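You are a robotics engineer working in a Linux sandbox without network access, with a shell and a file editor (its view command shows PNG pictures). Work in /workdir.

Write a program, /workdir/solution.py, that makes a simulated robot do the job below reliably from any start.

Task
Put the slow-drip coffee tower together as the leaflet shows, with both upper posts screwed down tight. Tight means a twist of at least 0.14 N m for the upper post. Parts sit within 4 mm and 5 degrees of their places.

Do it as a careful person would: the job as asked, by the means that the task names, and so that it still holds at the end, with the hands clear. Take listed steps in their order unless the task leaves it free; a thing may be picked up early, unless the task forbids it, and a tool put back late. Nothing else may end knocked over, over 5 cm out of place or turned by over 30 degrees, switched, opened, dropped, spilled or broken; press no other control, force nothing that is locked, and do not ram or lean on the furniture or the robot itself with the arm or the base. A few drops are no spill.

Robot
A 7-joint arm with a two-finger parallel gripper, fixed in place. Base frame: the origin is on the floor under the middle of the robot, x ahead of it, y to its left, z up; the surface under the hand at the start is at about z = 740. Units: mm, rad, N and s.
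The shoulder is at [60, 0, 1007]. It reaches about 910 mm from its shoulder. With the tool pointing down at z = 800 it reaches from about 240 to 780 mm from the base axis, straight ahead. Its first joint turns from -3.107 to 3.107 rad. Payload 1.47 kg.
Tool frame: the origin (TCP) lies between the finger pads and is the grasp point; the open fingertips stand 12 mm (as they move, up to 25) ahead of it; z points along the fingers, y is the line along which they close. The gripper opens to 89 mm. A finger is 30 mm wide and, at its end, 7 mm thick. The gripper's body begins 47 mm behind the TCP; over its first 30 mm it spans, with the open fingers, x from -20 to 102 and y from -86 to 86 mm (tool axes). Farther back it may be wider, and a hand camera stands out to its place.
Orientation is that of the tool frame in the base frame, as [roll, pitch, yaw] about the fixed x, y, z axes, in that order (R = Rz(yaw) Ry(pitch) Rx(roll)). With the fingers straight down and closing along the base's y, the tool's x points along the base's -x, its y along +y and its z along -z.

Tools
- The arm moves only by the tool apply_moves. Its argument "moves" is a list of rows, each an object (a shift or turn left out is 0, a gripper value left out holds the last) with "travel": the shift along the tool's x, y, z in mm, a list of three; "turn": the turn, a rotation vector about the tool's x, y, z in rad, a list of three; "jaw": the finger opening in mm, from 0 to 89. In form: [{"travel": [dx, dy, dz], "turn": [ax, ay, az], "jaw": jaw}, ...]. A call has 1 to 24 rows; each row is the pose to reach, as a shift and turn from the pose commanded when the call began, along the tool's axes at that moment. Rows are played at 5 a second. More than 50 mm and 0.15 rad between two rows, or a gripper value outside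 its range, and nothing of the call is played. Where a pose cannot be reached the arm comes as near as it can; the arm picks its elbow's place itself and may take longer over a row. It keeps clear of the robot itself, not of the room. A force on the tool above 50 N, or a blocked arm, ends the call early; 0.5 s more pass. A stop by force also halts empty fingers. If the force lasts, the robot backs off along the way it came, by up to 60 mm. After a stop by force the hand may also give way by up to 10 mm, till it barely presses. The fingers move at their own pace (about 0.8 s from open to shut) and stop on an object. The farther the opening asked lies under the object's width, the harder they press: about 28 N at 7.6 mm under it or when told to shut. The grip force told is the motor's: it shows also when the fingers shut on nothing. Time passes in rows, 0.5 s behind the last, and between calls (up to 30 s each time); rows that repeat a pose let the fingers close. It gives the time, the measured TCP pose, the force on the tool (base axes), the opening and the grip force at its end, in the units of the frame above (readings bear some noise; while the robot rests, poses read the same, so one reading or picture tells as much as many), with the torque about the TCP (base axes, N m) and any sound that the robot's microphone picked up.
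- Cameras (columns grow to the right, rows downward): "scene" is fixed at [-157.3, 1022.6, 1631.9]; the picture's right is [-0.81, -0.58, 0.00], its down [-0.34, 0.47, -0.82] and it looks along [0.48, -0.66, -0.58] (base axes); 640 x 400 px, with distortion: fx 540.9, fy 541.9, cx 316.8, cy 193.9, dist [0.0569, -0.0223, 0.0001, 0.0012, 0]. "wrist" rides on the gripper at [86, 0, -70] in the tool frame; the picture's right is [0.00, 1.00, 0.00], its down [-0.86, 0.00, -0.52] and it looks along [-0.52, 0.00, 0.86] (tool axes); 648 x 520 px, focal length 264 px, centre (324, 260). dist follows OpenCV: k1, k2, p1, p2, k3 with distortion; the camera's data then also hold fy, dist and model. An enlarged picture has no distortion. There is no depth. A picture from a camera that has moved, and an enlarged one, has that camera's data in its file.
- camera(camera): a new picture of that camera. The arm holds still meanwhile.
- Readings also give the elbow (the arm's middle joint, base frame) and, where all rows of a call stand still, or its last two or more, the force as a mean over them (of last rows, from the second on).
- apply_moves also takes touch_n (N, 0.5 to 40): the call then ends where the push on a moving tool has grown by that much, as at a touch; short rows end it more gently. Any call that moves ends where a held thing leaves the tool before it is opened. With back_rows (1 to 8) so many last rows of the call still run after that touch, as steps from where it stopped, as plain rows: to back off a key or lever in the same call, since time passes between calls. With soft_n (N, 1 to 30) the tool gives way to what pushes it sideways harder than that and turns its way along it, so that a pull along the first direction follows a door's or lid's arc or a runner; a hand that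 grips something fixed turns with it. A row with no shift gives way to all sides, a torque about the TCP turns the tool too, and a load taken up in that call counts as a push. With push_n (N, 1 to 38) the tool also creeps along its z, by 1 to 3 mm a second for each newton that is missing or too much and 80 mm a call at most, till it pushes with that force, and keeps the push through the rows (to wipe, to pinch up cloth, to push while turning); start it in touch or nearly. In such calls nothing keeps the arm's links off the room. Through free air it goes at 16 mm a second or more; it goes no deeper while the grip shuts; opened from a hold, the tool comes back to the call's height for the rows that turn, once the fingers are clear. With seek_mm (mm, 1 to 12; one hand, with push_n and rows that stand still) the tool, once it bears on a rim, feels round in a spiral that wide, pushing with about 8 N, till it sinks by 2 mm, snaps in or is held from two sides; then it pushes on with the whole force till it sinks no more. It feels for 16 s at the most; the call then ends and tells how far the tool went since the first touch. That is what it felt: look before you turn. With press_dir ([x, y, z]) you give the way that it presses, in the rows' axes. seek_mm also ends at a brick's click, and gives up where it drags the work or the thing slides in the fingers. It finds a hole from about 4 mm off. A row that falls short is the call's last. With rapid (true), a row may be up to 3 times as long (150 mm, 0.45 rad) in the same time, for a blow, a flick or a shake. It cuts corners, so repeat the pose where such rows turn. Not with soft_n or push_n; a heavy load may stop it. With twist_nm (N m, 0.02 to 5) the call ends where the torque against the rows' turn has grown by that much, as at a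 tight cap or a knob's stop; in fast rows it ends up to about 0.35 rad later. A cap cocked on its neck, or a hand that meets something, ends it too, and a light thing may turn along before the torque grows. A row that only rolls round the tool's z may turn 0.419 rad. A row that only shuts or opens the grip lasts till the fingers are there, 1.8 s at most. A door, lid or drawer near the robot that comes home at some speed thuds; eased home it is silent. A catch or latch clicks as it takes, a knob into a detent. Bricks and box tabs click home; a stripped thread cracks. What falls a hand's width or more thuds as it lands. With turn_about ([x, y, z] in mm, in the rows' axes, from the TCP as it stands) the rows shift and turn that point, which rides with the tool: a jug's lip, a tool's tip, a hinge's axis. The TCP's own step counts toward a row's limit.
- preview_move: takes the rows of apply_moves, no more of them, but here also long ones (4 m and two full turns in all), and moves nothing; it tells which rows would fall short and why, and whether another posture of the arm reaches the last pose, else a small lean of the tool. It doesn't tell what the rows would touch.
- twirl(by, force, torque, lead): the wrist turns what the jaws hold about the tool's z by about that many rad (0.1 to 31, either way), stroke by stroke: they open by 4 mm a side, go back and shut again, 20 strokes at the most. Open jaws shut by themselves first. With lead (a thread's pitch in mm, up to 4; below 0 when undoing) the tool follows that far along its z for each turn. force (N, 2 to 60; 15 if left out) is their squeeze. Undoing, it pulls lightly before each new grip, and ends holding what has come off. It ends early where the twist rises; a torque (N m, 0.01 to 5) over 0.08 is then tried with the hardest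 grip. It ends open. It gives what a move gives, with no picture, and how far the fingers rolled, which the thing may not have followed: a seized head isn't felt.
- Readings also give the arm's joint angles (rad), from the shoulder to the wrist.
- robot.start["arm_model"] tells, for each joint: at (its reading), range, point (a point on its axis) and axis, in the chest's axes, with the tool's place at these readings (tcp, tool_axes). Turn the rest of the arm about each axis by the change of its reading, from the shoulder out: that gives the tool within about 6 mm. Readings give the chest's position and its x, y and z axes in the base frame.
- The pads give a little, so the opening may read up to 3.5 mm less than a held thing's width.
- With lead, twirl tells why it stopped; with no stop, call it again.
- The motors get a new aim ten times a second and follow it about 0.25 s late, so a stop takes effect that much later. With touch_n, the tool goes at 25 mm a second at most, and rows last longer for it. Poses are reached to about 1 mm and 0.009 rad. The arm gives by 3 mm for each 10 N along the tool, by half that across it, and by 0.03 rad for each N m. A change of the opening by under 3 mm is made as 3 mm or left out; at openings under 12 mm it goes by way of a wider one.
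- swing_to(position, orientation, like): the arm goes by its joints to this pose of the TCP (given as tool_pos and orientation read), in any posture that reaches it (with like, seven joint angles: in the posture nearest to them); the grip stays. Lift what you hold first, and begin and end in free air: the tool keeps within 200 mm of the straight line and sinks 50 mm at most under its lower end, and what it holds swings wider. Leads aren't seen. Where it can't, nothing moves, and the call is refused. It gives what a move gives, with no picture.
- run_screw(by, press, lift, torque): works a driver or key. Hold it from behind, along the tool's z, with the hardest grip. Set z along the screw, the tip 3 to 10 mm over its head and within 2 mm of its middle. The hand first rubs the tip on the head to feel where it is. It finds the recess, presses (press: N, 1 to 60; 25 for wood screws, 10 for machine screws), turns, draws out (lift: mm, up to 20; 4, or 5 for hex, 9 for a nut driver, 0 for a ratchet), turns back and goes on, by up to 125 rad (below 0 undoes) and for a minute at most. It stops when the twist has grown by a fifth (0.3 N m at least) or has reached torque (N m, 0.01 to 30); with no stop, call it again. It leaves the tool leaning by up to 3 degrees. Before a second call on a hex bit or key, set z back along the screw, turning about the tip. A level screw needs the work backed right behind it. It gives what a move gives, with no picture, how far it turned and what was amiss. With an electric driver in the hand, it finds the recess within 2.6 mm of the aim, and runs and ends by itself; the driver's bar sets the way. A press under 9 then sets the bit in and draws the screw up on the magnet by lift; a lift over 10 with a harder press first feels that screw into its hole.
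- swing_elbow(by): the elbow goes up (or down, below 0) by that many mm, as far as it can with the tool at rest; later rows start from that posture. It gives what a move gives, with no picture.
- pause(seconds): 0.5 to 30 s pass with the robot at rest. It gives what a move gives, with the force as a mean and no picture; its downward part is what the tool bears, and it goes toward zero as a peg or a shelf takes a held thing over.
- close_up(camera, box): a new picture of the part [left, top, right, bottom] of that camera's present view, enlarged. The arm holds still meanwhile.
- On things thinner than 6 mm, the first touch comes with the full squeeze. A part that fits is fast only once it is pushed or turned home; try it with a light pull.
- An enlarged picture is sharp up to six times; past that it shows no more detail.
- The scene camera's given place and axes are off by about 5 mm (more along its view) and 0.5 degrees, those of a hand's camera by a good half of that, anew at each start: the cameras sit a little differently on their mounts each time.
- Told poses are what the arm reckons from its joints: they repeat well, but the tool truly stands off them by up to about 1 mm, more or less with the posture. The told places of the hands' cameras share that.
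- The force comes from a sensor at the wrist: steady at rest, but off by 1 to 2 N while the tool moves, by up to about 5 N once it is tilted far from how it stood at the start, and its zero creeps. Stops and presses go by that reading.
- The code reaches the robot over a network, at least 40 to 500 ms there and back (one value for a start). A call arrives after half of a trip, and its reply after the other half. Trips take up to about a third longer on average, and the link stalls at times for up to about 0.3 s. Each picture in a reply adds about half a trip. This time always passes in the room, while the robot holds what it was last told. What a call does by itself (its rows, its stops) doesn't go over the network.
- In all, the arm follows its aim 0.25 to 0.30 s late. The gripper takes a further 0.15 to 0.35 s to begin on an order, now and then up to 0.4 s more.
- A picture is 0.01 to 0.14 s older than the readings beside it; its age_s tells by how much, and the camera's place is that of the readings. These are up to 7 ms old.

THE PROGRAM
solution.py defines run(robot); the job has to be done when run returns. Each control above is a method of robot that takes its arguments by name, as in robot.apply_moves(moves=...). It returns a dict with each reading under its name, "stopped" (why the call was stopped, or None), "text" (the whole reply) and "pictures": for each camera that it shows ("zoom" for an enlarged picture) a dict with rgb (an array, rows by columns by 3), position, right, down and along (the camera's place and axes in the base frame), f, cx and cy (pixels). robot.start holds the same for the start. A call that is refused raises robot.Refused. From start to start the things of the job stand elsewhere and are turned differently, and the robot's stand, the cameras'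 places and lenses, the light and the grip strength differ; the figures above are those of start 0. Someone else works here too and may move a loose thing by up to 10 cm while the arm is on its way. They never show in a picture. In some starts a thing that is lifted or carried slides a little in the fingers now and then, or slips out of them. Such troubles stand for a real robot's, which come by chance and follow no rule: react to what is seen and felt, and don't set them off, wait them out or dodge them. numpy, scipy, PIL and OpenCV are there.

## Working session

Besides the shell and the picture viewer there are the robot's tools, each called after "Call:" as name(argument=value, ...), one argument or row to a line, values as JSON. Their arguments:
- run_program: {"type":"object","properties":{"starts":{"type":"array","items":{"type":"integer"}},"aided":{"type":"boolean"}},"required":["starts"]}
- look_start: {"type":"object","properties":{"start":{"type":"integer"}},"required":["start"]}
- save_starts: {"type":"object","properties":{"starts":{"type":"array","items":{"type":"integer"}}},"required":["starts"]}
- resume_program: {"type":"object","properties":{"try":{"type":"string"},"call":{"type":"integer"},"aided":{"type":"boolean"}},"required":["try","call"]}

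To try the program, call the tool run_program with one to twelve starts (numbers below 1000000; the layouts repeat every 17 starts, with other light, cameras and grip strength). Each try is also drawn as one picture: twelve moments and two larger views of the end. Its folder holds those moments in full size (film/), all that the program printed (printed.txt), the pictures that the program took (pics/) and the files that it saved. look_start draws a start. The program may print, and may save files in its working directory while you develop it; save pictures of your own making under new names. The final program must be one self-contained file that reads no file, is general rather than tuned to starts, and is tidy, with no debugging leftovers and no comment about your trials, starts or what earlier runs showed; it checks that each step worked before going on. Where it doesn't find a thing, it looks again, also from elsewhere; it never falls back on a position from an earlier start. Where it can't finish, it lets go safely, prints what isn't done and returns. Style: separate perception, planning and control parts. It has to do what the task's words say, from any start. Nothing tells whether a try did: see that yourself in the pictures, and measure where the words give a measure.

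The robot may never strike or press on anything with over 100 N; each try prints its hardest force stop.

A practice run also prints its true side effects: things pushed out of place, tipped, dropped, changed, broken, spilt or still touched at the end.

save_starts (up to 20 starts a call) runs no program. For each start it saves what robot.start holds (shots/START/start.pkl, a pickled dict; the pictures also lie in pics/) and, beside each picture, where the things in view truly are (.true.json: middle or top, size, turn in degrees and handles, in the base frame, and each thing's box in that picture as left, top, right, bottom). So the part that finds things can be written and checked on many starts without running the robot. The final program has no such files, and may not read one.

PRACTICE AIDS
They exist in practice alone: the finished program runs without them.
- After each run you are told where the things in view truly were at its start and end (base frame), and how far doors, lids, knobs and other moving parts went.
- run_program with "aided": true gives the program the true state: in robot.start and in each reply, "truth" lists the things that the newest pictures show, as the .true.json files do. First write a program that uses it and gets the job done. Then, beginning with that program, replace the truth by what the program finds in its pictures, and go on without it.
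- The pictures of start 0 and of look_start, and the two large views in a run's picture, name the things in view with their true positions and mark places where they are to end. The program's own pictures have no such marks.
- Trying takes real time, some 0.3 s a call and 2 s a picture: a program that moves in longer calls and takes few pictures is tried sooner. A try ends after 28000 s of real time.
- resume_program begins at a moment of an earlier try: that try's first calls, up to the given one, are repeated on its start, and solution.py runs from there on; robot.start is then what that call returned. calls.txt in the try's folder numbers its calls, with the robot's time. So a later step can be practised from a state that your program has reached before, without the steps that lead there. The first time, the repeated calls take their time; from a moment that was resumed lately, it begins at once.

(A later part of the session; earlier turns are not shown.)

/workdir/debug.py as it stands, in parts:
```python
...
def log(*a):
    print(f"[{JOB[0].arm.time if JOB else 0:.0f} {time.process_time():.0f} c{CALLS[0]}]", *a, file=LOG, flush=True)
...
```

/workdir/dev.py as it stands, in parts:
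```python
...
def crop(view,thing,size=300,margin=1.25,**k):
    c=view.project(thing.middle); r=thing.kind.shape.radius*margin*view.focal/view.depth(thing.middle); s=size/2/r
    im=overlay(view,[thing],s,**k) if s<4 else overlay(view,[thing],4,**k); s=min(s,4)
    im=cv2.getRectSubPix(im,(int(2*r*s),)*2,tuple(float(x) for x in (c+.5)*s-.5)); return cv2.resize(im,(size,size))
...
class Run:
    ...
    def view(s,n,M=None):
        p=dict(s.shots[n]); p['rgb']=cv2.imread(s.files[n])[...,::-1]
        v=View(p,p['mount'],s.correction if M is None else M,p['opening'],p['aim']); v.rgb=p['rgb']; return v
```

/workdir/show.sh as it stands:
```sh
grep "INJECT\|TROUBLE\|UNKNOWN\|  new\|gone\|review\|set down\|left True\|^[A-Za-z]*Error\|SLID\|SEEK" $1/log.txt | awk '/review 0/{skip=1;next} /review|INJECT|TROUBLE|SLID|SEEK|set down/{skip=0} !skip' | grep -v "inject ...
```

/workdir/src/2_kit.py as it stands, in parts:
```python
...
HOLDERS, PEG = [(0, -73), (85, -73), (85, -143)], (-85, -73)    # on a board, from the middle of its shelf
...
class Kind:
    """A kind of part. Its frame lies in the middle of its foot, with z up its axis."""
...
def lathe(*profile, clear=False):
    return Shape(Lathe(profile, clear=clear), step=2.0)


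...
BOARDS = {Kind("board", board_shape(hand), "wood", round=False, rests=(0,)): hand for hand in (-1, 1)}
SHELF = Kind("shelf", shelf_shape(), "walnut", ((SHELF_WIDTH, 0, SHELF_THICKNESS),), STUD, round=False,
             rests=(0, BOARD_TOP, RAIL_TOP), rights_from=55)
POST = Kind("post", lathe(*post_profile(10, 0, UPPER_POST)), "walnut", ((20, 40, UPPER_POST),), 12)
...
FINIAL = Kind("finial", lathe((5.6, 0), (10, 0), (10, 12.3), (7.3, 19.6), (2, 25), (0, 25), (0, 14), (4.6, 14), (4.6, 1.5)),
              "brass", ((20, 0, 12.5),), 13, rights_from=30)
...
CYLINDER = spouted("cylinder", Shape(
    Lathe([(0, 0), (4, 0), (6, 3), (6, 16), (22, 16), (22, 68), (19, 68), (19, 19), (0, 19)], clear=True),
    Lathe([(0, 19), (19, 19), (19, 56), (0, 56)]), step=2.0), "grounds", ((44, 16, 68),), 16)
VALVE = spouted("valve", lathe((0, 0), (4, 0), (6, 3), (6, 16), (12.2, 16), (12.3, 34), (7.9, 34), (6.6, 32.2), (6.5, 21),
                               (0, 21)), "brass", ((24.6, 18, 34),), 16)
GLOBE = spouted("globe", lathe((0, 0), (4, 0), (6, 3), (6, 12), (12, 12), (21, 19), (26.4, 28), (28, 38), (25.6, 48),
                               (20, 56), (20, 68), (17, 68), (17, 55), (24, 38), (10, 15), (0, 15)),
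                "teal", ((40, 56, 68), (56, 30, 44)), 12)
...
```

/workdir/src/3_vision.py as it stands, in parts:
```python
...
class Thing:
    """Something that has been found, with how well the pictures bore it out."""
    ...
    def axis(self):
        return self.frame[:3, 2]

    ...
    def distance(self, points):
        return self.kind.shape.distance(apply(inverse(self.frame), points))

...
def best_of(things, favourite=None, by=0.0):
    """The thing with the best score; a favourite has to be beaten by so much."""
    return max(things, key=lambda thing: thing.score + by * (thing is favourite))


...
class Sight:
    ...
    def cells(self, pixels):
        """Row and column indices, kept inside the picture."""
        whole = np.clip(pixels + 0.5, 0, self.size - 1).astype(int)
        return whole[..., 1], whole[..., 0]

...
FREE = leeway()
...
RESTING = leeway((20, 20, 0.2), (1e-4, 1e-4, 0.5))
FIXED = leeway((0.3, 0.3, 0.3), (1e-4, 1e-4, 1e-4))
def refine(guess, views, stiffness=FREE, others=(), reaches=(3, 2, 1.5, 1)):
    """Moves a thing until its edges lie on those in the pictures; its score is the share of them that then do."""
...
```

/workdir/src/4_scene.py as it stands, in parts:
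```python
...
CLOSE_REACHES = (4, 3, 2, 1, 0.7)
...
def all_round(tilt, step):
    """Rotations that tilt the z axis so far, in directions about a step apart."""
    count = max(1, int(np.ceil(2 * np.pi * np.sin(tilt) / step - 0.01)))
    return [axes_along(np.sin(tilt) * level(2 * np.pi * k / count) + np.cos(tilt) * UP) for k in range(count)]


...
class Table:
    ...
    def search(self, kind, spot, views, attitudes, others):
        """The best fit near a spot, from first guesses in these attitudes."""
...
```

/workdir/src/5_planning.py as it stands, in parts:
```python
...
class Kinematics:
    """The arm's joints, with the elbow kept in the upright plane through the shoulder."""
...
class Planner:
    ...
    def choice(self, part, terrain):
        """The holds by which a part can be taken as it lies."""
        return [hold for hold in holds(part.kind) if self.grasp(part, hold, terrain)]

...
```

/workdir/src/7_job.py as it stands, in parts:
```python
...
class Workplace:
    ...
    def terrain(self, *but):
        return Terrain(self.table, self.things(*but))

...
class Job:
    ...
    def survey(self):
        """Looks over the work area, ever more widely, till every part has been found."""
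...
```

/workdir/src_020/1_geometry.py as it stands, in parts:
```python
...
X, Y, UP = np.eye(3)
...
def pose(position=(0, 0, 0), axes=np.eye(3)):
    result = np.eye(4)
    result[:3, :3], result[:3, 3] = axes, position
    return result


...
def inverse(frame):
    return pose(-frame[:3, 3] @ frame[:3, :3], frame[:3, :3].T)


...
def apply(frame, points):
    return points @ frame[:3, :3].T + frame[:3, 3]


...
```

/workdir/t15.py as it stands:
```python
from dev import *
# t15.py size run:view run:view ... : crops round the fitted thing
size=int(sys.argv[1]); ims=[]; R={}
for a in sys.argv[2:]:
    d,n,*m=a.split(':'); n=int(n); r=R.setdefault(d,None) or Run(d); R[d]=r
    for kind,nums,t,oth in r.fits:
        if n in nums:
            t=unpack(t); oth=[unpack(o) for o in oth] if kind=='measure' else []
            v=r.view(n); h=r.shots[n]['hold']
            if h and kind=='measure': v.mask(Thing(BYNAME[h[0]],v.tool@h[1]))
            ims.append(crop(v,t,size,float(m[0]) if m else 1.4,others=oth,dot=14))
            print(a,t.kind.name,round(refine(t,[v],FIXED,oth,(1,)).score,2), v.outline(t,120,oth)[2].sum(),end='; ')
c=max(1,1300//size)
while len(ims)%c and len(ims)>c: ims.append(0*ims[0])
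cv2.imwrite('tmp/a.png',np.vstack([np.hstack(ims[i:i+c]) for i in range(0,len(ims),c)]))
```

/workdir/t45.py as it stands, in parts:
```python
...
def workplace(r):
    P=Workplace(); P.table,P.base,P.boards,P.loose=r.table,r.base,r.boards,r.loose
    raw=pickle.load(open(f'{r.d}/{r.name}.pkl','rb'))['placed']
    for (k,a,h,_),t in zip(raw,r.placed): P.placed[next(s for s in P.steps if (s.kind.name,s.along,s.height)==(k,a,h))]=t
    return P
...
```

View /workdir/tmp/a.png

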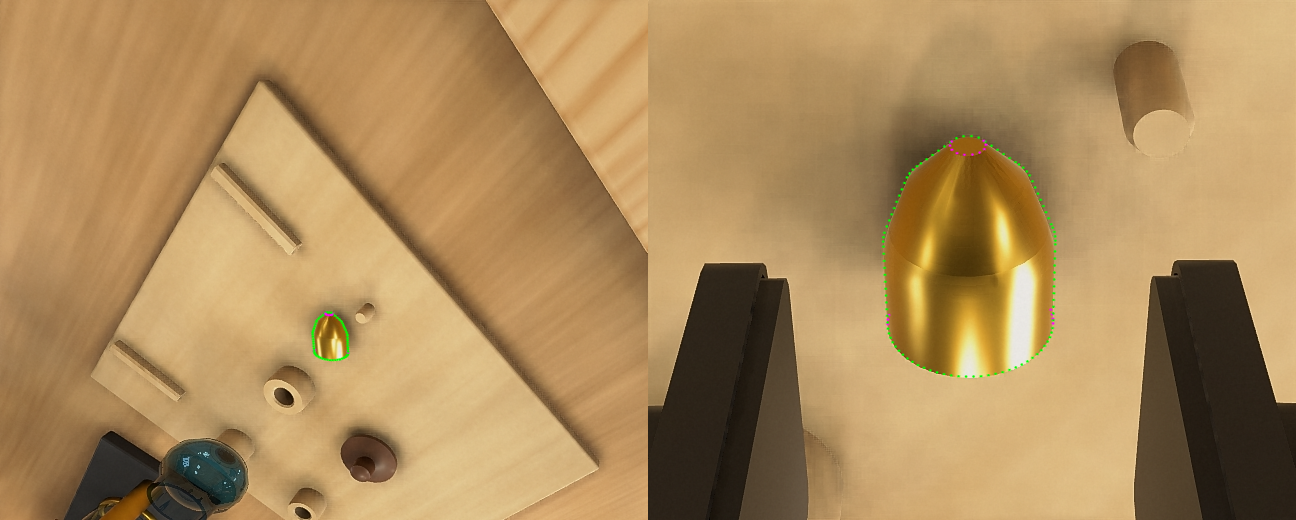

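```bash
cd /workdir && cat > t50.py <<'E'
from t45 import *
r=Run('023_start115','end'); r.name='end'; P=workplace(r)
p=[t for t in P.loose if t.kind is FINIAL and t.axis[2]<.5][0]
b=min(P.boards,key=lambda b:b.distance(p.middle)); h=BOARDS[b.kind]
vs=[r.view(n) for n in (152,153,154,155,156,157)]
best=[]
for rad in (3,3.5,4):
  for H in (8,9,10,11,12,13,14):
    K=Kind('peg',lathe((0,0),(rad,0),(rad,H),(0,H)),'wood')
    t=refine(Thing(K,b.frame@pose([h*PEG[0],PEG[1],10])),vs,RESTING,[p]); best.append((t.score,rad,H,t))
best.sort(key=lambda x:-x[0])
for s,rad,H,t in best[:4]: print(round(s,2),rad,H,apply(inverse(b.frame),t.frame[:3,3]))
cv2.imwrite('tmp/a.png',np.hstack([crop(v,best[0][3],200,2) for v in vs]))
E
python3 t50.py; bash show.sh runs/023_start125 | tail -22
```

```text
0.51 3.5 14 [ 84.7  -70.34  10.06]
0.5 3.5 13 [ 84.57 -70.24  10.07]
0.46 3.5 12 [ 84.53 -70.22  10.08]
0.46 4 12 [ 84.68 -70.07  10.07]
[300] TROUBLE a move was stopped (stopped in row 2: the held thing left the tool; the commanded pose is now th
[326] new funnel [141.1 563. 760.1] tilt 0.0 score 0.86
[935] SLID 94 d [-0.62 -0.09 5.44] [ 0. -0. 0.] score 0.74
[1339] TROUBLE a move was stopped (stopped in row 5: the held thing left the tool; the commanded pose is now t
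[1370] review 4 views 141-144 missing ['finial']
[1436] review 5 views 145-156 missing ['finial']
[1636] review 6 views 157-188 missing ['finial']
[1724] review 7 views 189-200 missing ['finial']
[1724] TROUBLE no finial is to be found [ 57.7 619.6 1085.7] 0.0
[1822] new finial [764.2 -1.1 750.2] tilt 91.4 score 0.40
[1889] verify [213, 214, 215, 216] finial [764.2 -1.1 750.2] tilt 91.4 score 0.40 -> gone
[1889] new finial [762.9 -1.4 753.8] tilt 0.0 score 0.55
[1917] TROUBLE no finial can be reached [723.4 89.1 871. ] 0.0
[1989] TROUBLE no finial can be reached [ 50.2 599.4 1081.7] 0.0
[2067] TROUBLE no finial can be reached [ 49.8 598.9 1081.2] 0.0
[2147] TROUBLE no finial can be reached [ 51.1 599.3 1081.6] 0.0
 if len(TROUBLES) > MAXT[0] or (len(TROUBLES) > 3 and len(set(TROUBLES[-4:])) == 1 and "slipped" not in TROUBL
RuntimeError: too many troubles
```

View /workdir/tmp/a.png

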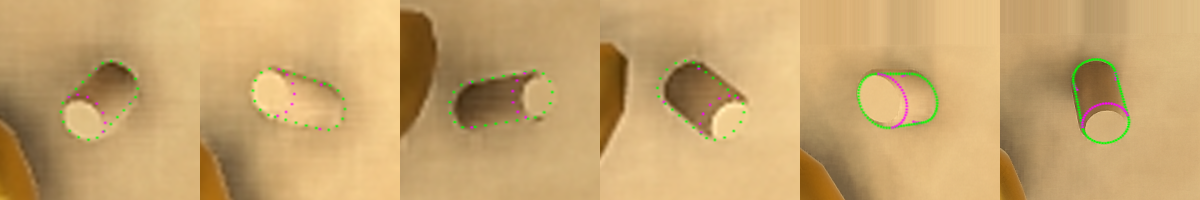

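```bash
cd /workdir && cat > t50.py <<'E'
from t45 import *
out={}
for d in sorted(glob.glob('runs/023_*')):
  if not os.path.exists(d+'/survey.pkl'): continue
  r=Run(d[5:],'survey')
  for b in r.boards:
    for t in r.loose:
      if t.kind in (POST,VALVE,GLOBE,CYLINDER,SHELF,FINIAL):
        q=apply(inverse(b.frame),t.frame[:3,3])*[BOARDS[b.kind],1,1]
        if abs(q[0])<130 and -248<q[1]<32: out.setdefault(t.kind.name,[]).append(q)
for k,v in out.items(): v=np.array(v); print(k,len(v),np.median(v,0),v.std(0))
E
python3 t50.py; ls runs/023_start125 | head -50; grep -n "" runs/023_start125/log.txt | sed -n '/STEP finial/,/review 4/p' | cut -c1-200 | head -30
```

```text
shelf 24 [ 0.47  1.39 18.6 ] [0.3  0.39 0.21]
post 24 [-84.89 -71.31  10.52] [0.22 0.45 0.17]
globe 20 [ 85.42 -72.15  16.53] [13.61 24.09  6.4 ]
cylinder 20 [  0.21 -71.64  12.59] [13.65 18.44  6.  ]
valve 14 [  61.38 -141.94   10.64] [21.2  37.7   2.92]
finial 10 [ -54.39 -144.95   10.51] [28.51 38.28  0.32]
before0.pkl
before11.pkl
before13.pkl
before15.pkl
before2.pkl
before4.pkl
before5.pkl
before6.pkl
before7.pkl
before9.pkl
calls.txt
end.pkl
film
film.png
log.txt
pics
printed.txt
solution.py
survey.pkl
trouble11.pkl
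trouble13.pkl
trouble15.pkl
trouble17.pkl
trouble2.pkl
trouble4.pkl
trouble9.pkl
166:[1249 165 c494] STEP finial -108.0
167:[1249 170 c494]   take finial [ 24.8 665.  753.2] tilt 0.0 score 0.74 costs 1.9 2.4 1.8 foot [-0.    0.   28.99] ax [ 0.  0. -1.]
168:[1268 171 c500]     measure finial [132, 133] d [-0.26 -0.51  0.73] [-0.  0.  0.] score 0.83
169:[1275 171 c503]     taken 18.4
170:[1290 172 c510]     measure post [134, 135] d [ 0.37 -0.37 -0.54] [0. 0. 0.] score 0.78
171:[1290 172 c511]     hand 136 d [0.06 0.34 0.05] [-0. -0.  0.] score 0.67
172:[1295 172 c514]     hand 137 d [0.49 0.03 0.5 ] [ 0.  0. -0.] score 0.75
173:[1301 172 c516]     lower from [ 0.1   0.93 20.03] to [0.3  0.53 0.73] calls 1 18.4
174:[1305 172 c519]     seated True d [-0.56  0.    0.01] [ 0. -0. -0.] score 0.84
175:[1305 172 c519] STEP finial 108.0
176:[1305 177 c519]   take finial [689.   23.  752.5] tilt 3.1 score 0.70 costs 3.4 3.6 1.8 foot [-16.25   0.    27.72] ax [ 0.5   0.   -0.87]
177:[1328 177 c529]     measure finial [139, 140] d [-0.68  0.41  1.02] [-2.8 -1.3 -0. ] score 0.79
178:[1334 177 c532]     taken 19.6
179:[1339 178 c534]   NOTE: stopped in row 5: the held thing left the tool; the commanded pose is now the measured one ['heard: thud'] [0.8, 0.2, 0.7] [681.9, 115.1, 990.5] 0.0
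180:[1339 178 c534] TROUBLE a move was stopped (stopped in row 5: the held thing left the tool; the commanded pose is now the measured one) [681.9 115.1 990.5] 0.0
181:[1370 184 c552] review 4 views 141-144 base [453.56 457.11 741.52] mount [-2.92 -1.63 -0.63] missing ['finial']
187:[1724 283 c712] STEP finial 108.0
188:[1724 283 c712] TROUBLE no finial is to be found [  57.7  619.6 1085.7] 0.0
189:[1822 314 c746] review 9 views 201-212 base [454.05 456.74 740.87] mount [-2.92 -1.63 -0.63] missing []
190:[1822 314 c746]     new finial [764.2  -1.1 750.2] tilt 91.4 score 0.40
191:[1880 315 c761]     swing True [-0.64  0.14  0.59  2.42  0.   -0.21  0.01] [-0.36  0.14  0.19  2.36 -0.57 -0.22  0.54]
192:[1889 316 c767]     verify [213, 214, 215, 216] finial [764.2  -1.1 750.2] tilt 91.4 score 0.40 -> gone
193:[1889 316 c767]     new finial [762.9  -1.4 753.8] tilt 0.0 score 0.55
194:[1917 318 c783]     verify [217, 218, 219, 220] finial [762.9  -1.4 753.8] tilt 0.0 score 0.55 -> 0.55
195:[1917 318 c783] STEP finial 108.0
196:[1917 324 c783] TROUBLE no finial can be reached [723.4  89.1 871. ] 0.0
197:[1989 332 c816] review 11 views 221-232 base [453.96 456.73 740.89] mount [-2.92 -1.63 -0.63] missing []
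198:[1989 332 c816] STEP finial 108.0
199:[1989 339 c816] TROUBLE no finial can be reached [  50.2  599.4 1081.7] 0.0
200:[2067 347 c850] review 13 views 233-244 base [453.98 456.9  741.08] mount [-2.92 -1.63 -0.63] missing []
```

```bash
cd /workdir && cat > t50.py <<'E'
from t45 import *
r=Run('023_start125','end')
ims=[r.view(n).rgb[...,::-1] for n in (141,143,217,219)]
cv2.imwrite('tmp/a.png',np.vstack([np.hstack(ims[:2]),np.hstack(ims[2:])]))
E
python3 t50.py
```

```text
(no output)
```

View /workdir/tmp/a.png

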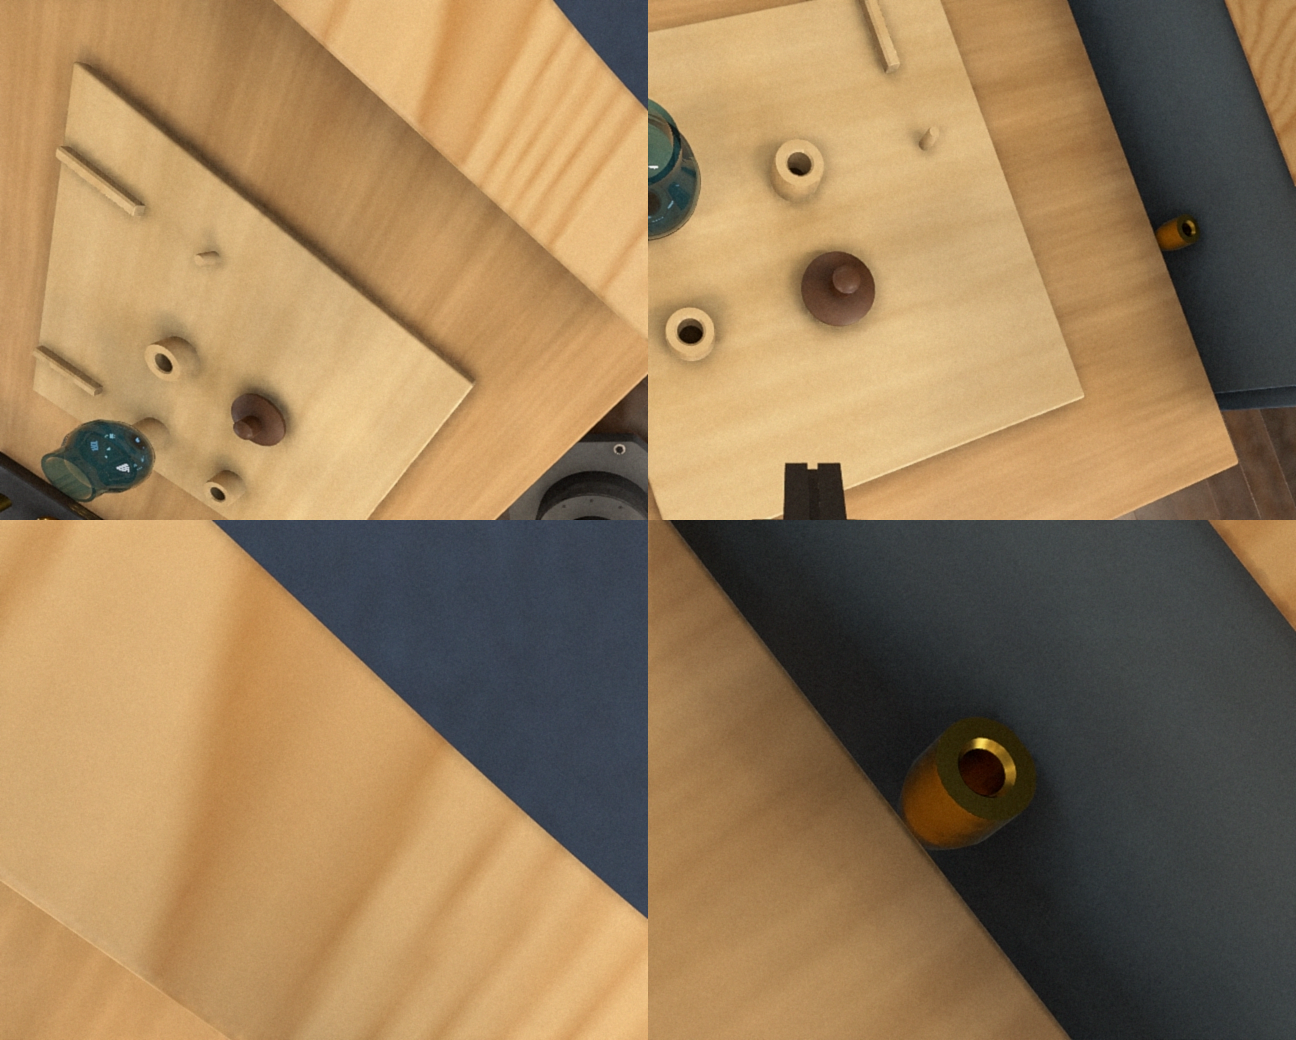

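```bash
cd /workdir && cat > t51.py <<'E'
import glob,re,numpy as np
num=lambda s:np.array([float(x) for x in re.findall(r'-?\d+\.?\d*',s)])
for f in sorted(glob.glob('runs/*/log.txt')):
    L=open(f).read().split('\n')
    if any('INJECT' in l for l in L): continue
    for i,l in enumerate(L):
        if 'TROUBLE' in l and ('left the tool' in l or 'slipped' in l):
            tk=[x for x in L[:i] if '  take ' in x]
            if not tk: continue
            kind=tk[-1].split('take ')[1].split()[0]; p0=num(re.findall(r'\[([^\]]*)\]',tk[-1])[1])
            tool=num(re.findall(r'\[([^\]]*)\]',l)[-1])
            new=[x for x in L[i:i+30] if 'new '+kind in x]
            if new:
                p=num(re.findall(r'\[([^\]]*)\]',new[0])[1]); s=f'went {np.linalg.norm((p-tool)[:2]):4.0f} z {p[2]:.0f} tilt {new[0].split("tilt ")[1].split()[0]}'
            else: s='?'
            print(f[5:-8].ljust(13),kind.ljust(9),f'carried {np.linalg.norm((tool-p0)[:2]):4.0f} z {tool[2]:5.0f}',s)
E
python3 t51.py
```

```text
015_start7    spreader  carried   16 z   901 went   25 z 752 tilt 120.5
015_start7    spreader  carried  349 z   944 went  604 z 751 tilt 121.5
017_start1    finial    carried   11 z   946 went   75 z 750 tilt 88.6
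019_start11   globe     carried  166 z  1008 ?
019_start14   finial    carried    0 z   867 went   19 z 750 tilt 90.4Traceback (most recent call last):
  File "/workdir/t51.py", line 16, in <module>
    print(f[5:-8].ljust(13),kind.ljust(9),f'carried {np.linalg.norm((tool-p0)[:2]):4.0f} z {tool[2]:5.0f}',s)
                                                                                            ~~~~^^^
IndexError: index 2 is out of bounds for axis 0 with size 1
```

```bash
cd /workdir && sed -i "s/            new=\[x/            if len(tool)<3: tool=np.zeros(3)\n            new=[x/" t51.py && python3 t51.py | tail -n +6; ls runs | sed 's/_.*//' | uniq -c | tail -12 | tr '\n' ' '
```

```text
020_start102  spreader  carried  730 z     0 ?
020_start107  server    carried  477 z     0 ?
020_start108  spreader  carried    0 z   886 went   90 z 753 tilt 0.0
022_start105  funnel    carried  343 z   855 went   10 z 752 tilt 6.6
022_start105  funnel    carried    2 z   800 went    1 z 752 tilt 6.6
022_start115  server    carried  134 z   864 went   24 z 762 tilt 0.0
022_start115  shelf     carried  157 z   997 ?
023_start115  funnel    carried    1 z   854 went    1 z 759 tilt 0.0
023_start115  finial    carried    1 z   831 went   23 z 760 tilt 88.7
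023_start115  finial    carried  668 z     0 ?
023_start117  server    carried    0 z   893 went    2 z 772 tilt 0.0
023_start117  finial    carried  127 z   904 went   61 z 762 tilt 0.0
023_start125  funnel    carried    1 z   830 went    1 z 760 tilt 0.0
023_start125  finial    carried   92 z   990 went  142 z 750 tilt 91.4
023_start125  finial    carried  689 z     0 ?
      1 012       8 013       1 014       4 015       1 016       4 017       3 018       6 019      12 020       1 021      12 022      12 023 
```

```bash
cd /workdir && cat > t50.py <<'E'
from t45 import *
r=Run('023_start125','end'); r.name='end'; P=workplace(r); pl=Planner(Kinematics(r.start))
p=[t for t in P.loose if t.kind is FINIAL][0]
vs=[r.view(n) for n in range(213,221)]
fits=[refine(Thing(FINIAL,pose(p.middle-12.5*a[:,2]-dz*UP,a)),vs,FREE,(),CLOSE_REACHES) for tilt in (125,150,180) for a in all_round(np.radians(tilt),.5) for dz in (0,6,12)]
b=best_of(fits); print(b.middle,b.axis,b.score,[round(refine(b,[v],FIXED,(),(1,)).score,2) for v in vs])
cv2.imwrite('tmp/a.png',np.hstack([crop(v,b,160,2) for v in vs]))
p.frame=b.frame; ter=P.terrain(p); print(len(pl.choice(p,ter)))
for d in range(-30,31,5):
    q=b.middle+d*np.cross(P.table.back,UP); print(d,ter.heights[ter.cells(q)].round(),int(P.table.top[tuple(np.array(ter.cells(q))//3)]),end='; ')
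E
python3 t50.py
```

```text
[762.48  -0.84 741.81] [-0.06  0.07 -1.  ] 0.6586917785731581 [0.81, 0.77, 0.8, 0.08, 0.08, 0.82, 0.8, 0.81]
0
-30 741.0 1; -25 741.0 1; -20 741.0 1; -15 741.0 1; -10 741.0 0; -5 741.0 0; 0 866.0 0; 5 866.0 0; 10 866.0 0; 15 866.0 0; 20 866.0 0; 25 866.0 0; 30 866.0 0; 
```

View /workdir/tmp/a.png

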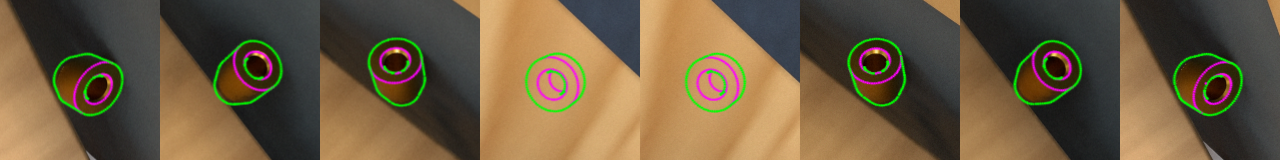

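```bash
cd /workdir && grep -B4 -A3 "could not be lifted" runs/023_start130/log.txt | cut -c1-250; grep -B3 -A6 "set down" runs/023_start120/log.txt | cut -c1-170 | head -30;  grep -B3 -A6 "set down" runs/023_start129/log.txt | cut -c1-170 | head -30
```

```text
[214 58 c110] STEP server 45.0
[214 59 c110]   take server [347.1 314.8 772.3] tilt 0.0 score 0.57 costs 0.7 0.4 0.5 foot [-0.    0.   46.47] ax [ 0.  0. -1.]
[221 59 c115]     measure server [39, 40] d [-0.07 -0.04 -0.22] [ 0. -0. -0.] score 0.65
[227 59 c118]   NOTE: stopped in row 5: the held thing left the tool; the commanded pose is now the measured one [] [-0.1, -0.1, 0.7] [346.4, 314.9, 818.9] 38.3
[231 59 c120] TROUBLE a server could not be lifted [346.3 315.  859.2] 66.1
[248 62 c131] review 2 views 41-44 base [469.95 110.54 740.14] mount [-1.91  2.95 -0.87] missing []
[248 62 c131] STEP server 45.0
[248 63 c131]   take server [337.9 322.4 772. ] tilt 0.0 score 0.57 costs 0.7 0.4 0.6 foot [-0.    0.   46.47] ax [ 0.  0. -1.]
--
[335 74 c186] STEP funnel 45.0
[335 78 c186]   take funnel [ 458.7 -370.9  749. ] tilt 0.0 score 0.76 costs 2.3 1.4 3.5 foot [-6.    0.   31.11] ax [ 0.  0. -1.]
[354 78 c198]     measure funnel [59, 60] d [-0.5  -0.09  0.06] [-0.  0.  0.] score 0.89
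[360 78 c201]   NOTE: stopped in row 5: the held thing left the tool; the commanded pose is now the measured one [] [0.0, -0.1, -0.1] [456.4, -365.4, 790.5] 45.2
[363 78 c203] TROUBLE a funnel could not be lifted [ 456.6 -365.4  819.2] 67.6
[384 82 c213] review 4 views 61-64 base [469.87 110.6  740.  ] mount [-1.91  2.95 -0.87] missing []
[384 82 c213] STEP funnel 45.0
[384 85 c213]   take funnel [ 457.6 -371.1  748.9] tilt 0.0 score 0.76 costs 2.3 1.4 3.5 foot [-6.    0.   31.11] ax [ 0.  0. -1.]
[1197 166 c533]     measure post [132, 133] d [ 0.28 -0.41 -0.19] [-0. -0.  0.] score 0.69
[1197 166 c534]     SLID 134 d [ 3.58 -0.04 -3.55] [  0.  -31.2   0. ] score 0.59
[1197 166 c534] TROUBLE a finial has slid too far in the fingers [241.3 432.7 995.2] 25.2
[1199 166 c535]   set down [105.19 592.97 754.74] [-0.49  0.08  0.87]
[1206 166 c539]     hand 135 d [-0.08 -0.25 -0.06] [-0.  -0.1  0. ] score 0.51
[1212 166 c541]     lower from [ 0.17 -0.65 22.07] to [-0.13  0.55  0.07] calls 1 25.2
[1240 171 c556] review 2 views 136-139 base [410.1  455.59 740.1 ] mount [-1.46  2.74  0.72] missing []
[1240 171 c556]     new finial [ 98.8 592.6 759.3] tilt 90.1 score 0.69
[1240 171 c556]     gone finial [ 98.9 594.5 765.6] tilt 30.0 score 0.00
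[1240 171 c556] STEP finial -108.0
--
[1286 190 c578]   take finial [ 11.5 724.4 749. ] tilt 89.6 score 0.69 costs 4.7 4.0 1.4 foot [-18.18   0.    19.03] ax [0.97 0.   0.26]
[1317 191 c588]     measure finial [147, 148] d [ 0.01 -0.08 -0.28] [-0.4  0.   0.1] score 0.83
[1322 191 c591]     taken 18.4
[1322 191 c591]   set down [106.85 601.06 759.74] [-0.99  0.15  0.  ]
[1330 191 c596]     hand 149 d [0.09 0.21 0.08] [-0. -0.  0.] score 0.78
[1336 191 c598]     lower from [-0.33  0.24 22.13] to [ 0.27  0.84 -0.77] calls 1 18.4
[1358 193 c610] review 3 views 150-153 base [410.1  455.59 740.1 ] mount [-1.46  2.74  0.72] missing []
[1358 193 c610] STEP finial 108.0
[1358 197 c610]   take finial [ 94.5 602.5 759.2] tilt 89.7 score 0.77 costs 4.4 1.1 4.5 foot [-18.5    0.    22.99] ax [1. 0. 0.]
[1370 197 c615]     measure finial [154, 155] d [ 0.1  -0.21 -0.45] [-0.  -0.3 -0.1] score 0.89
[806 183 c335]   take cylinder [834.7  43.4 761.8] tilt 90.9 score 0.55 costs 3.7 1.5 1.3 foot [-24.94   0.    -6.99] ax [0.71 0.   0.71]
[852 184 c346]     measure cylinder [92, 93] d [-0.08  0.85 -0.41] [-0.  -0.   0.2] score 0.63
[859 184 c349]     taken 42.2
[859 184 c349]   set down [597.81 115.53 772.24] [-0.24  0.97  0.  ]
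[878 184 c360]     SLID 94 d [-8.34  0.01  8.52] [ 0.  28.2 -0. ] score 0.25
[887 184 c363]     lower from [ 0.28 -0.85 22.84] to [-0.12 -0.05  5.14] calls 2 42.2
[912 203 c377] review 1 views 95-98 base [456.07 415.21 740.98] mount [ 1.09 -3.01 -3.91] missing []
[912 203 c377]     new cylinder [589.9 144.5 783.7] tilt 179.8 score 0.52
[912 203 c377]     gone cylinder [589.5 148.5 777.4] tilt 90.0 score 0.00
[963 205 c401]     verify [99, 100, 101, 102] cylinder [589.9 144.5 783.7] tilt 179.8 score 0.52 -> 0.58
--
[963 350 c401]   take cylinder [589.9 144.5 783.5] tilt 179.8 score 0.58 costs 3.2 0.6 1.5 foot [26.41  0.    0.69] ax [-0.87  0.    0.5 ]
[1005 351 c411]     measure cylinder [103, 104] d [-0.24 -0.04 -1.12] [ 0.1 -0.2  0. ] score 0.79
[1012 351 c414]     taken 43.2
[1012 351 c414]   set down [597.81 115.53 772.24] [-0.24  0.97  0.  ]
[1025 351 c422]     hand 105 d [0.06 0.11 0.06] [-0.  -0.1 -0. ] score 0.77
[1031 351 c424]     lower from [ 0.02 -0.19 21.71] to [ 0.52 -0.29 -0.29] calls 1 43.2
[1050 354 c434] review 2 views 106-109 base [456.07 415.21 740.98] mount [ 1.09 -3.01 -3.91] missing []
[1050 354 c434] STEP cylinder 45.0
[1050 367 c434]   take cylinder [589.  146.6 772.2] tilt 89.7 score 0.58 costs 2.0 1.8 0.9 foot [-37.48   0.    57.42] ax [ 0.71  0.   -0.71]
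[1075 368 c441]     measure cylinder [110, 111] d [0.15 0.3  0.5 ] [-0.2 -0.1  0.2] score 0.77
```

```bash
cd /workdir && grep -B8 "SLID 134" runs/023_start120/log.txt | cut -c1-170; sed -n '/^\[1240/,/^\[1286/p' runs/023_start120/log.txt | cut -c1-170 | tail -n +4; python3 t15.py 320 023_start120:131 023_start120:134:2 023_start120:135:2 023_start129:94:1.6
```

```text
[1151 158 c510]     hand 128 d [0.1  0.02 0.08] [-0.   0.3 -0. ] score 0.70
[1157 158 c512]     lower from [-0.72 -0.18 22.31] to [ 0.18  0.42 -0.39] calls 1 22.8
[1160 158 c515]     seated True d [ 0.23  0.17 -0.01] [-0. -0.  0.] score 0.63
[1160 158 c515] STEP finial -108.0
[1160 164 c515]   take finial [714.3 143.9 751.8] tilt 19.7 score 0.55 costs 2.5 4.2 1.8 foot [ 9.    0.   28.99] ax [ 0.  0. -1.]
[1180 165 c523]     measure finial [130, 131] d [ 0.71 -1.52 -1.99] [-2.4 -6.5  1.4] score 0.49
[1187 165 c527]     taken 25.2
[1197 166 c533]     measure post [132, 133] d [ 0.28 -0.41 -0.19] [-0. -0.  0.] score 0.69
[1197 166 c534]     SLID 134 d [ 3.58 -0.04 -3.55] [  0.  -31.2   0. ] score 0.59
[1240 171 c556] STEP finial -108.0
[1240 175 c556]   take finial [ 98.8 592.6 759.3] tilt 90.1 score 0.69 costs 4.4 1.4 4.2 foot [-18.5    0.    22.99] ax [1. 0. 0.]
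[1257 176 c561]     measure finial [140, 141] d [ 0.29  0.42 -0.16] [ 0.4  0.3 -0.1] score 0.85
[1263 176 c564]     taken 18.4
[1273 177 c569]     measure post [142, 143] d [-0.04  0.2  -0.36] [-0. -0. -0.] score 0.70
[1273 177 c570]     hand 144 d [ 0.06 -0.27  0.07] [ 0.   0.1 -0. ] score 0.78
[1278 177 c573]     hand 145 d [0.09 0.17 0.08] [0.  0.1 0. ] score 0.77
[1283 177 c575]     lower from [ 0.24 -0.54 19.76] to [0.14 0.16 1.06] calls 1 18.4
[1286 177 c578]     seated True d [1.49 0.62 0.  ] [-0.  0.  0.] score 0.79
023_start120:131 finial 0.52 78.5; 023_start120:134:2 finial 0.59 70.5; 023_start120:135:2 finial 0.52 71.0; 023_start129:94:1.6 cylinder 0.24 174.3; 
```

View /workdir/tmp/a.png

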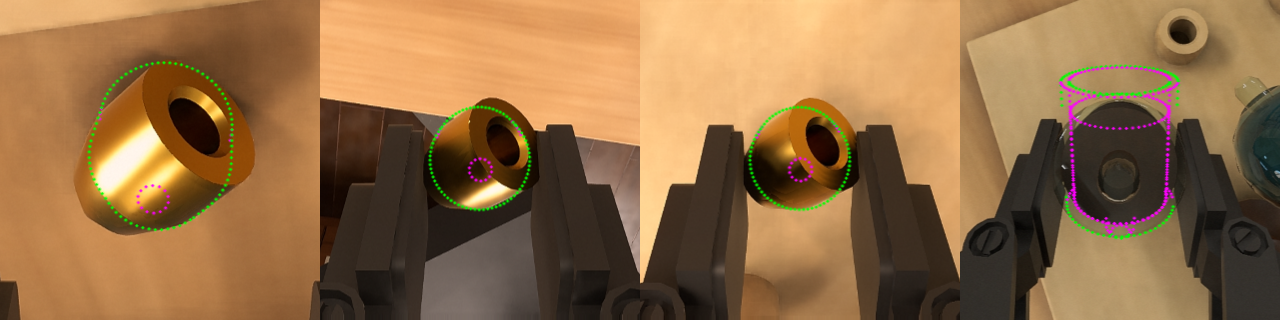

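```bash
cd /workdir && ls shots | tr '\n' ' '; ls shots/1/pics; python3 - <<'E'
import cv2,glob,numpy as np,re
ims=[cv2.resize(cv2.imread(glob.glob(f'shots/{s}/pics/*scene.png')[0]),(384,240),interpolation=cv2.INTER_AREA) for s in range(1,17)]
cv2.imwrite('tmp/a.png',np.vstack([np.hstack(ims[i:i+4]) for i in range(0,16,4)]))
S={}
for f in glob.glob('runs/02[023]_*/log.txt'):
    L=open(f).read().split('\n')
    for a,l in zip(L,L[1:]):
        m=re.search(r'measure (\w+) .*score (\S+)',l)
        if m and 'taken' not in a and m[1] in a: S.setdefault(m[1],[]).append(float(m[2]))
for k,v in S.items(): print(k,len(v),np.percentile(v,[0,5,25,50]).round(2))
E
```

```text
0 1 10 11 12 13 14 15 16 2 3 4 5 6 7 8 9 000_scene.json
000_scene.png
000_scene.true.json
000_wrist.json
000_wrist.png
000_wrist.true.json
server 65 [0.62 0.63 0.65 0.68]
funnel 73 [0.8  0.85 0.88 0.89]
shelf 61 [0.71 0.76 0.79 0.82]
post 66 [0.65 0.7  0.75 0.75]
cylinder 64 [0.48 0.63 0.71 0.73]
spreader 56 [0.37 0.74 0.82 0.85]
valve 48 [0.61 0.62 0.64 0.66]
finial 58 [0.49 0.77 0.79 0.83]
globe 41 [0.65 0.76 0.81 0.83]
lid 38 [0.72 0.81 0.82 0.83]
```

View /workdir/tmp/a.png

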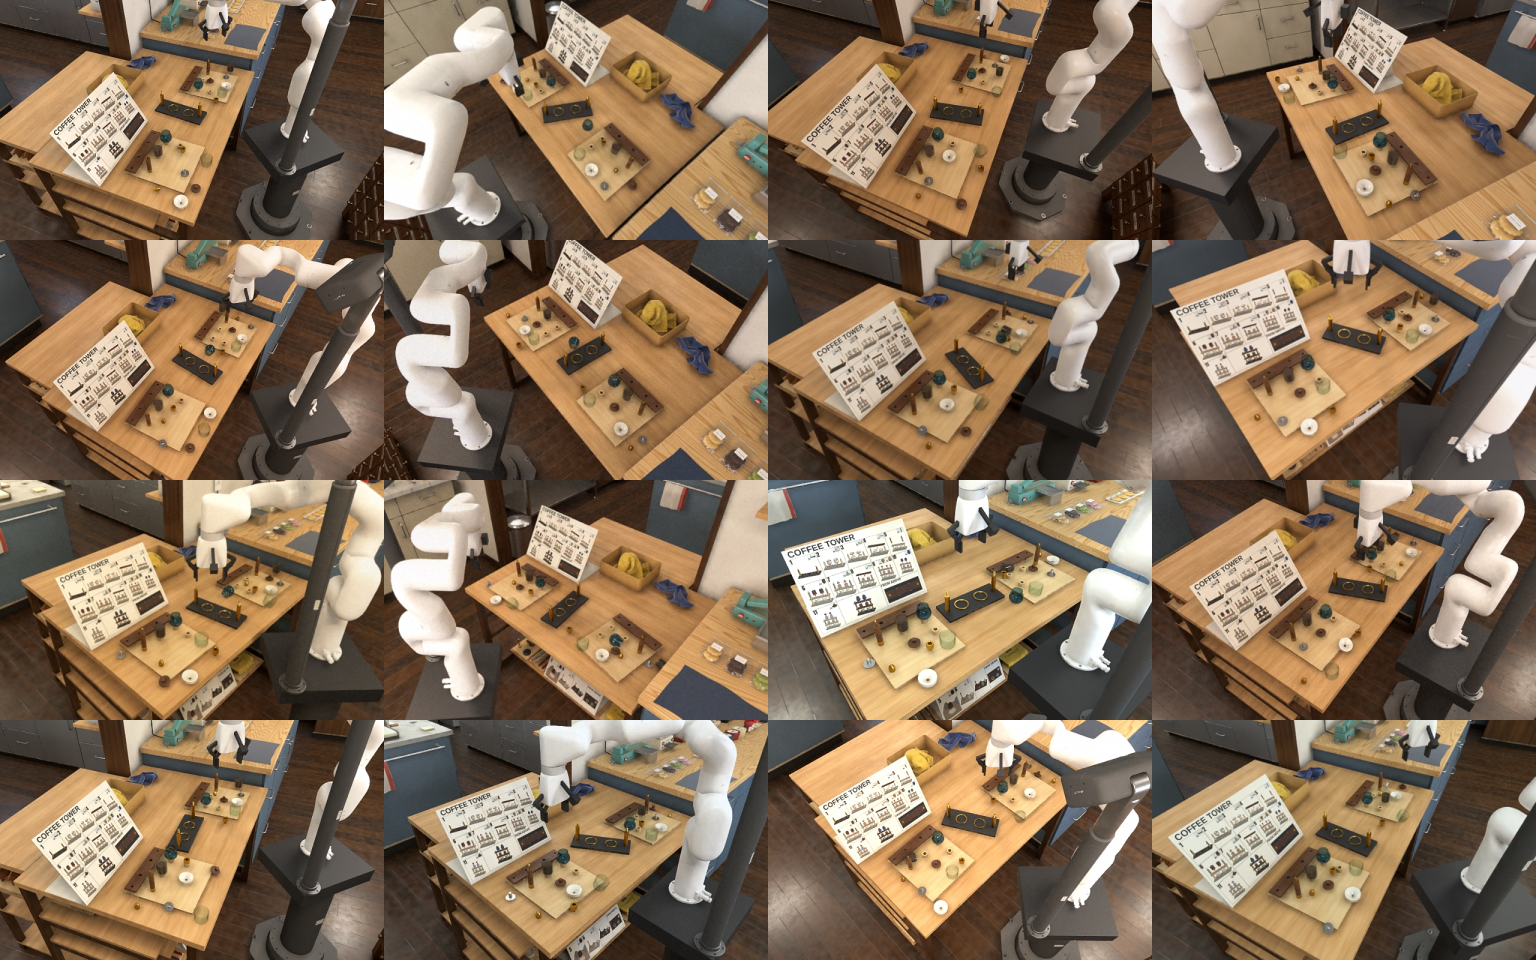

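```bash
cd /workdir && cp -r src src_023 && cat ed.py && python3 - <<'E'
import glob,numpy as np,re
S={}
for f in glob.glob('runs/02[023]_*/log.txt')+glob.glob('runs/01[5-9]_*/log.txt'):
    for l in open(f):
        m=re.search(r'  take (\w+)',l)
        if m: k=m[1]
        m=re.search(r'taken (\S+)',l)
        if m: S.setdefault(k,[]).append(float(m[1]))
for k,v in S.items(): v=sorted(v); print(k,len(v),v[:3],np.median(v),v[-5:])
E
cat t44.py inject.py
```

```text
def sub(path, old, new):
    p='/workdir/'+path; s=open(p).read(); assert s.count(old)==1, (path, s.count(old), old[:70]); open(p,'w').write(s.replace(old,new))
def span(path, start, end, new):
    p='/workdir/'+path; s=open(p).read(); assert s.count(start)==1, (path, s.count(start), start); i=s.index(start); j=s.index(end,i) if end else len(s); open(p,'w').write(s[:i]+new+s[j:])
server 109 [51.9, 51.9, 51.9] 52.9 [54.1, 54.1, 54.1, 54.1, 54.1]
funnel 111 [53.8, 53.8, 54.0] 55.2 [56.0, 56.0, 56.1, 56.1, 56.1]
shelf 98 [49.9, 49.9, 49.9] 50.0 [50.1, 50.1, 50.1, 50.2, 50.2]
post 107 [19.0, 19.0, 19.0] 19.9 [20.1, 20.1, 20.1, 20.1, 20.1]
cylinder 103 [42.0, 42.2, 42.2] 42.7 [44.0, 44.0, 44.0, 44.0, 44.1]
spreader 98 [11.5, 11.5, 11.5] 12.0 [12.2, 12.2, 12.2, 12.2, 34.8]
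valve 79 [22.6, 22.6, 22.6] 23.1 [24.6, 24.6, 24.6, 24.8, 24.8]
finial 96 [18.2, 18.2, 18.3] 18.85 [20.1, 20.1, 20.1, 20.1, 25.2]
globe 67 [39.4, 39.4, 39.6] 54.7 [55.6, 55.6, 55.8, 55.8, 55.9]
lid 64 [14.3, 14.3, 14.3] 14.8 [15.0, 15.0, 15.0, 15.0, 15.0]
from dev import *
REF=pickle.load(open('data/ref.pkl','rb'))
# the first survey redone offline
for d in sys.argv[1:]:
    s=int(d.split('start')[1]); t0=time.time()
    r=Run(d,'before0'); vs=[r.view(n) for n in r.views]; wide=[r.view(n) for n in range(5)]
    P=Workplace(); P.table,P.base=r.table,r.base
    P.loose=P.table.find(SHELF,2,wide,[P.base]); sh=[round(t.score,2) for t in P.loose]
    P.boards=[P.table.board_under(t,wide) for t in P.loose]; bs=[round(t.score,2) for t in P.boards]; t1=time.time()
    P.review(vs); ref=[unpack(p) for p in REF[s%17][3]]
    print(s,sh,bs,f'{t1-t0:.0f}+{time.time()-t1:.0f}s','missing',[k.name for k in PARTS if P.missing(k)],[(t.kind.name,t.middle.round(),round(t.score,2),round(e)) for t in P.loose for e in [min(np.linalg.norm(o.middle-t.middle) for o in ref if o.kind is t.kind)] if e>5 or t.score<PLAINLY_FOUND],flush=True)

# ---- practice only: opens the fingers on purpose to exercise the recovery
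RNG = [None]; FUSE = [None]; DROPPED = Counter(); MAXT[0] = 45
class Dropper:
    def __init__(s, r): s.r = r
    def __getattr__(s, n): return getattr(s.r, n)
    def apply_moves(s, moves, **k):
        if FUSE[0] is None or k or "jaw" in moves[0] or not JOB[0].hold: return s.r.apply_moves(moves=moves, **k)
        if FUSE[0] >= len(moves):
            FUSE[0] -= len(moves); return s.r.apply_moves(moves=moves, **k)
        n, FUSE[0] = FUSE[0], None
        moves = [dict(m) for m in moves[:n + 3]]; moves[n]["jaw"] = min(89, JOB[0].hold.width + 14)
        s.r.apply_moves(moves=moves); reply = s.r.apply_moves(moves=[{"jaw": 0.0}]); log("  INJECT", JOB[0].hold.kind.name, reply["tool_pos"])
        return {**reply, "stopped": "injected slipped"}
@wrap(Job, "take")
def _(orig, self, part, tr):
    if RNG[0] is None: RNG[0] = np.random.default_rng(int(abs(self.place.base.frame[0, 3]) * 1000)); self.arm.robot = Dropper(self.arm.robot)
    FUSE[0] = None; orig(self, part, tr); step = self.pending()[0]
    if DROPPED[step] < 1 + (step.kind is SHELF) and RNG[0].random() < (1 if step.kind is SHELF else 0.25) and tr.seat[2, 3] > 0 and np.allclose(tr.seat, self.place.seat(step)):
        DROPPED[step] += 1; FUSE[0] = int(RNG[0].integers(4, 22))
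```

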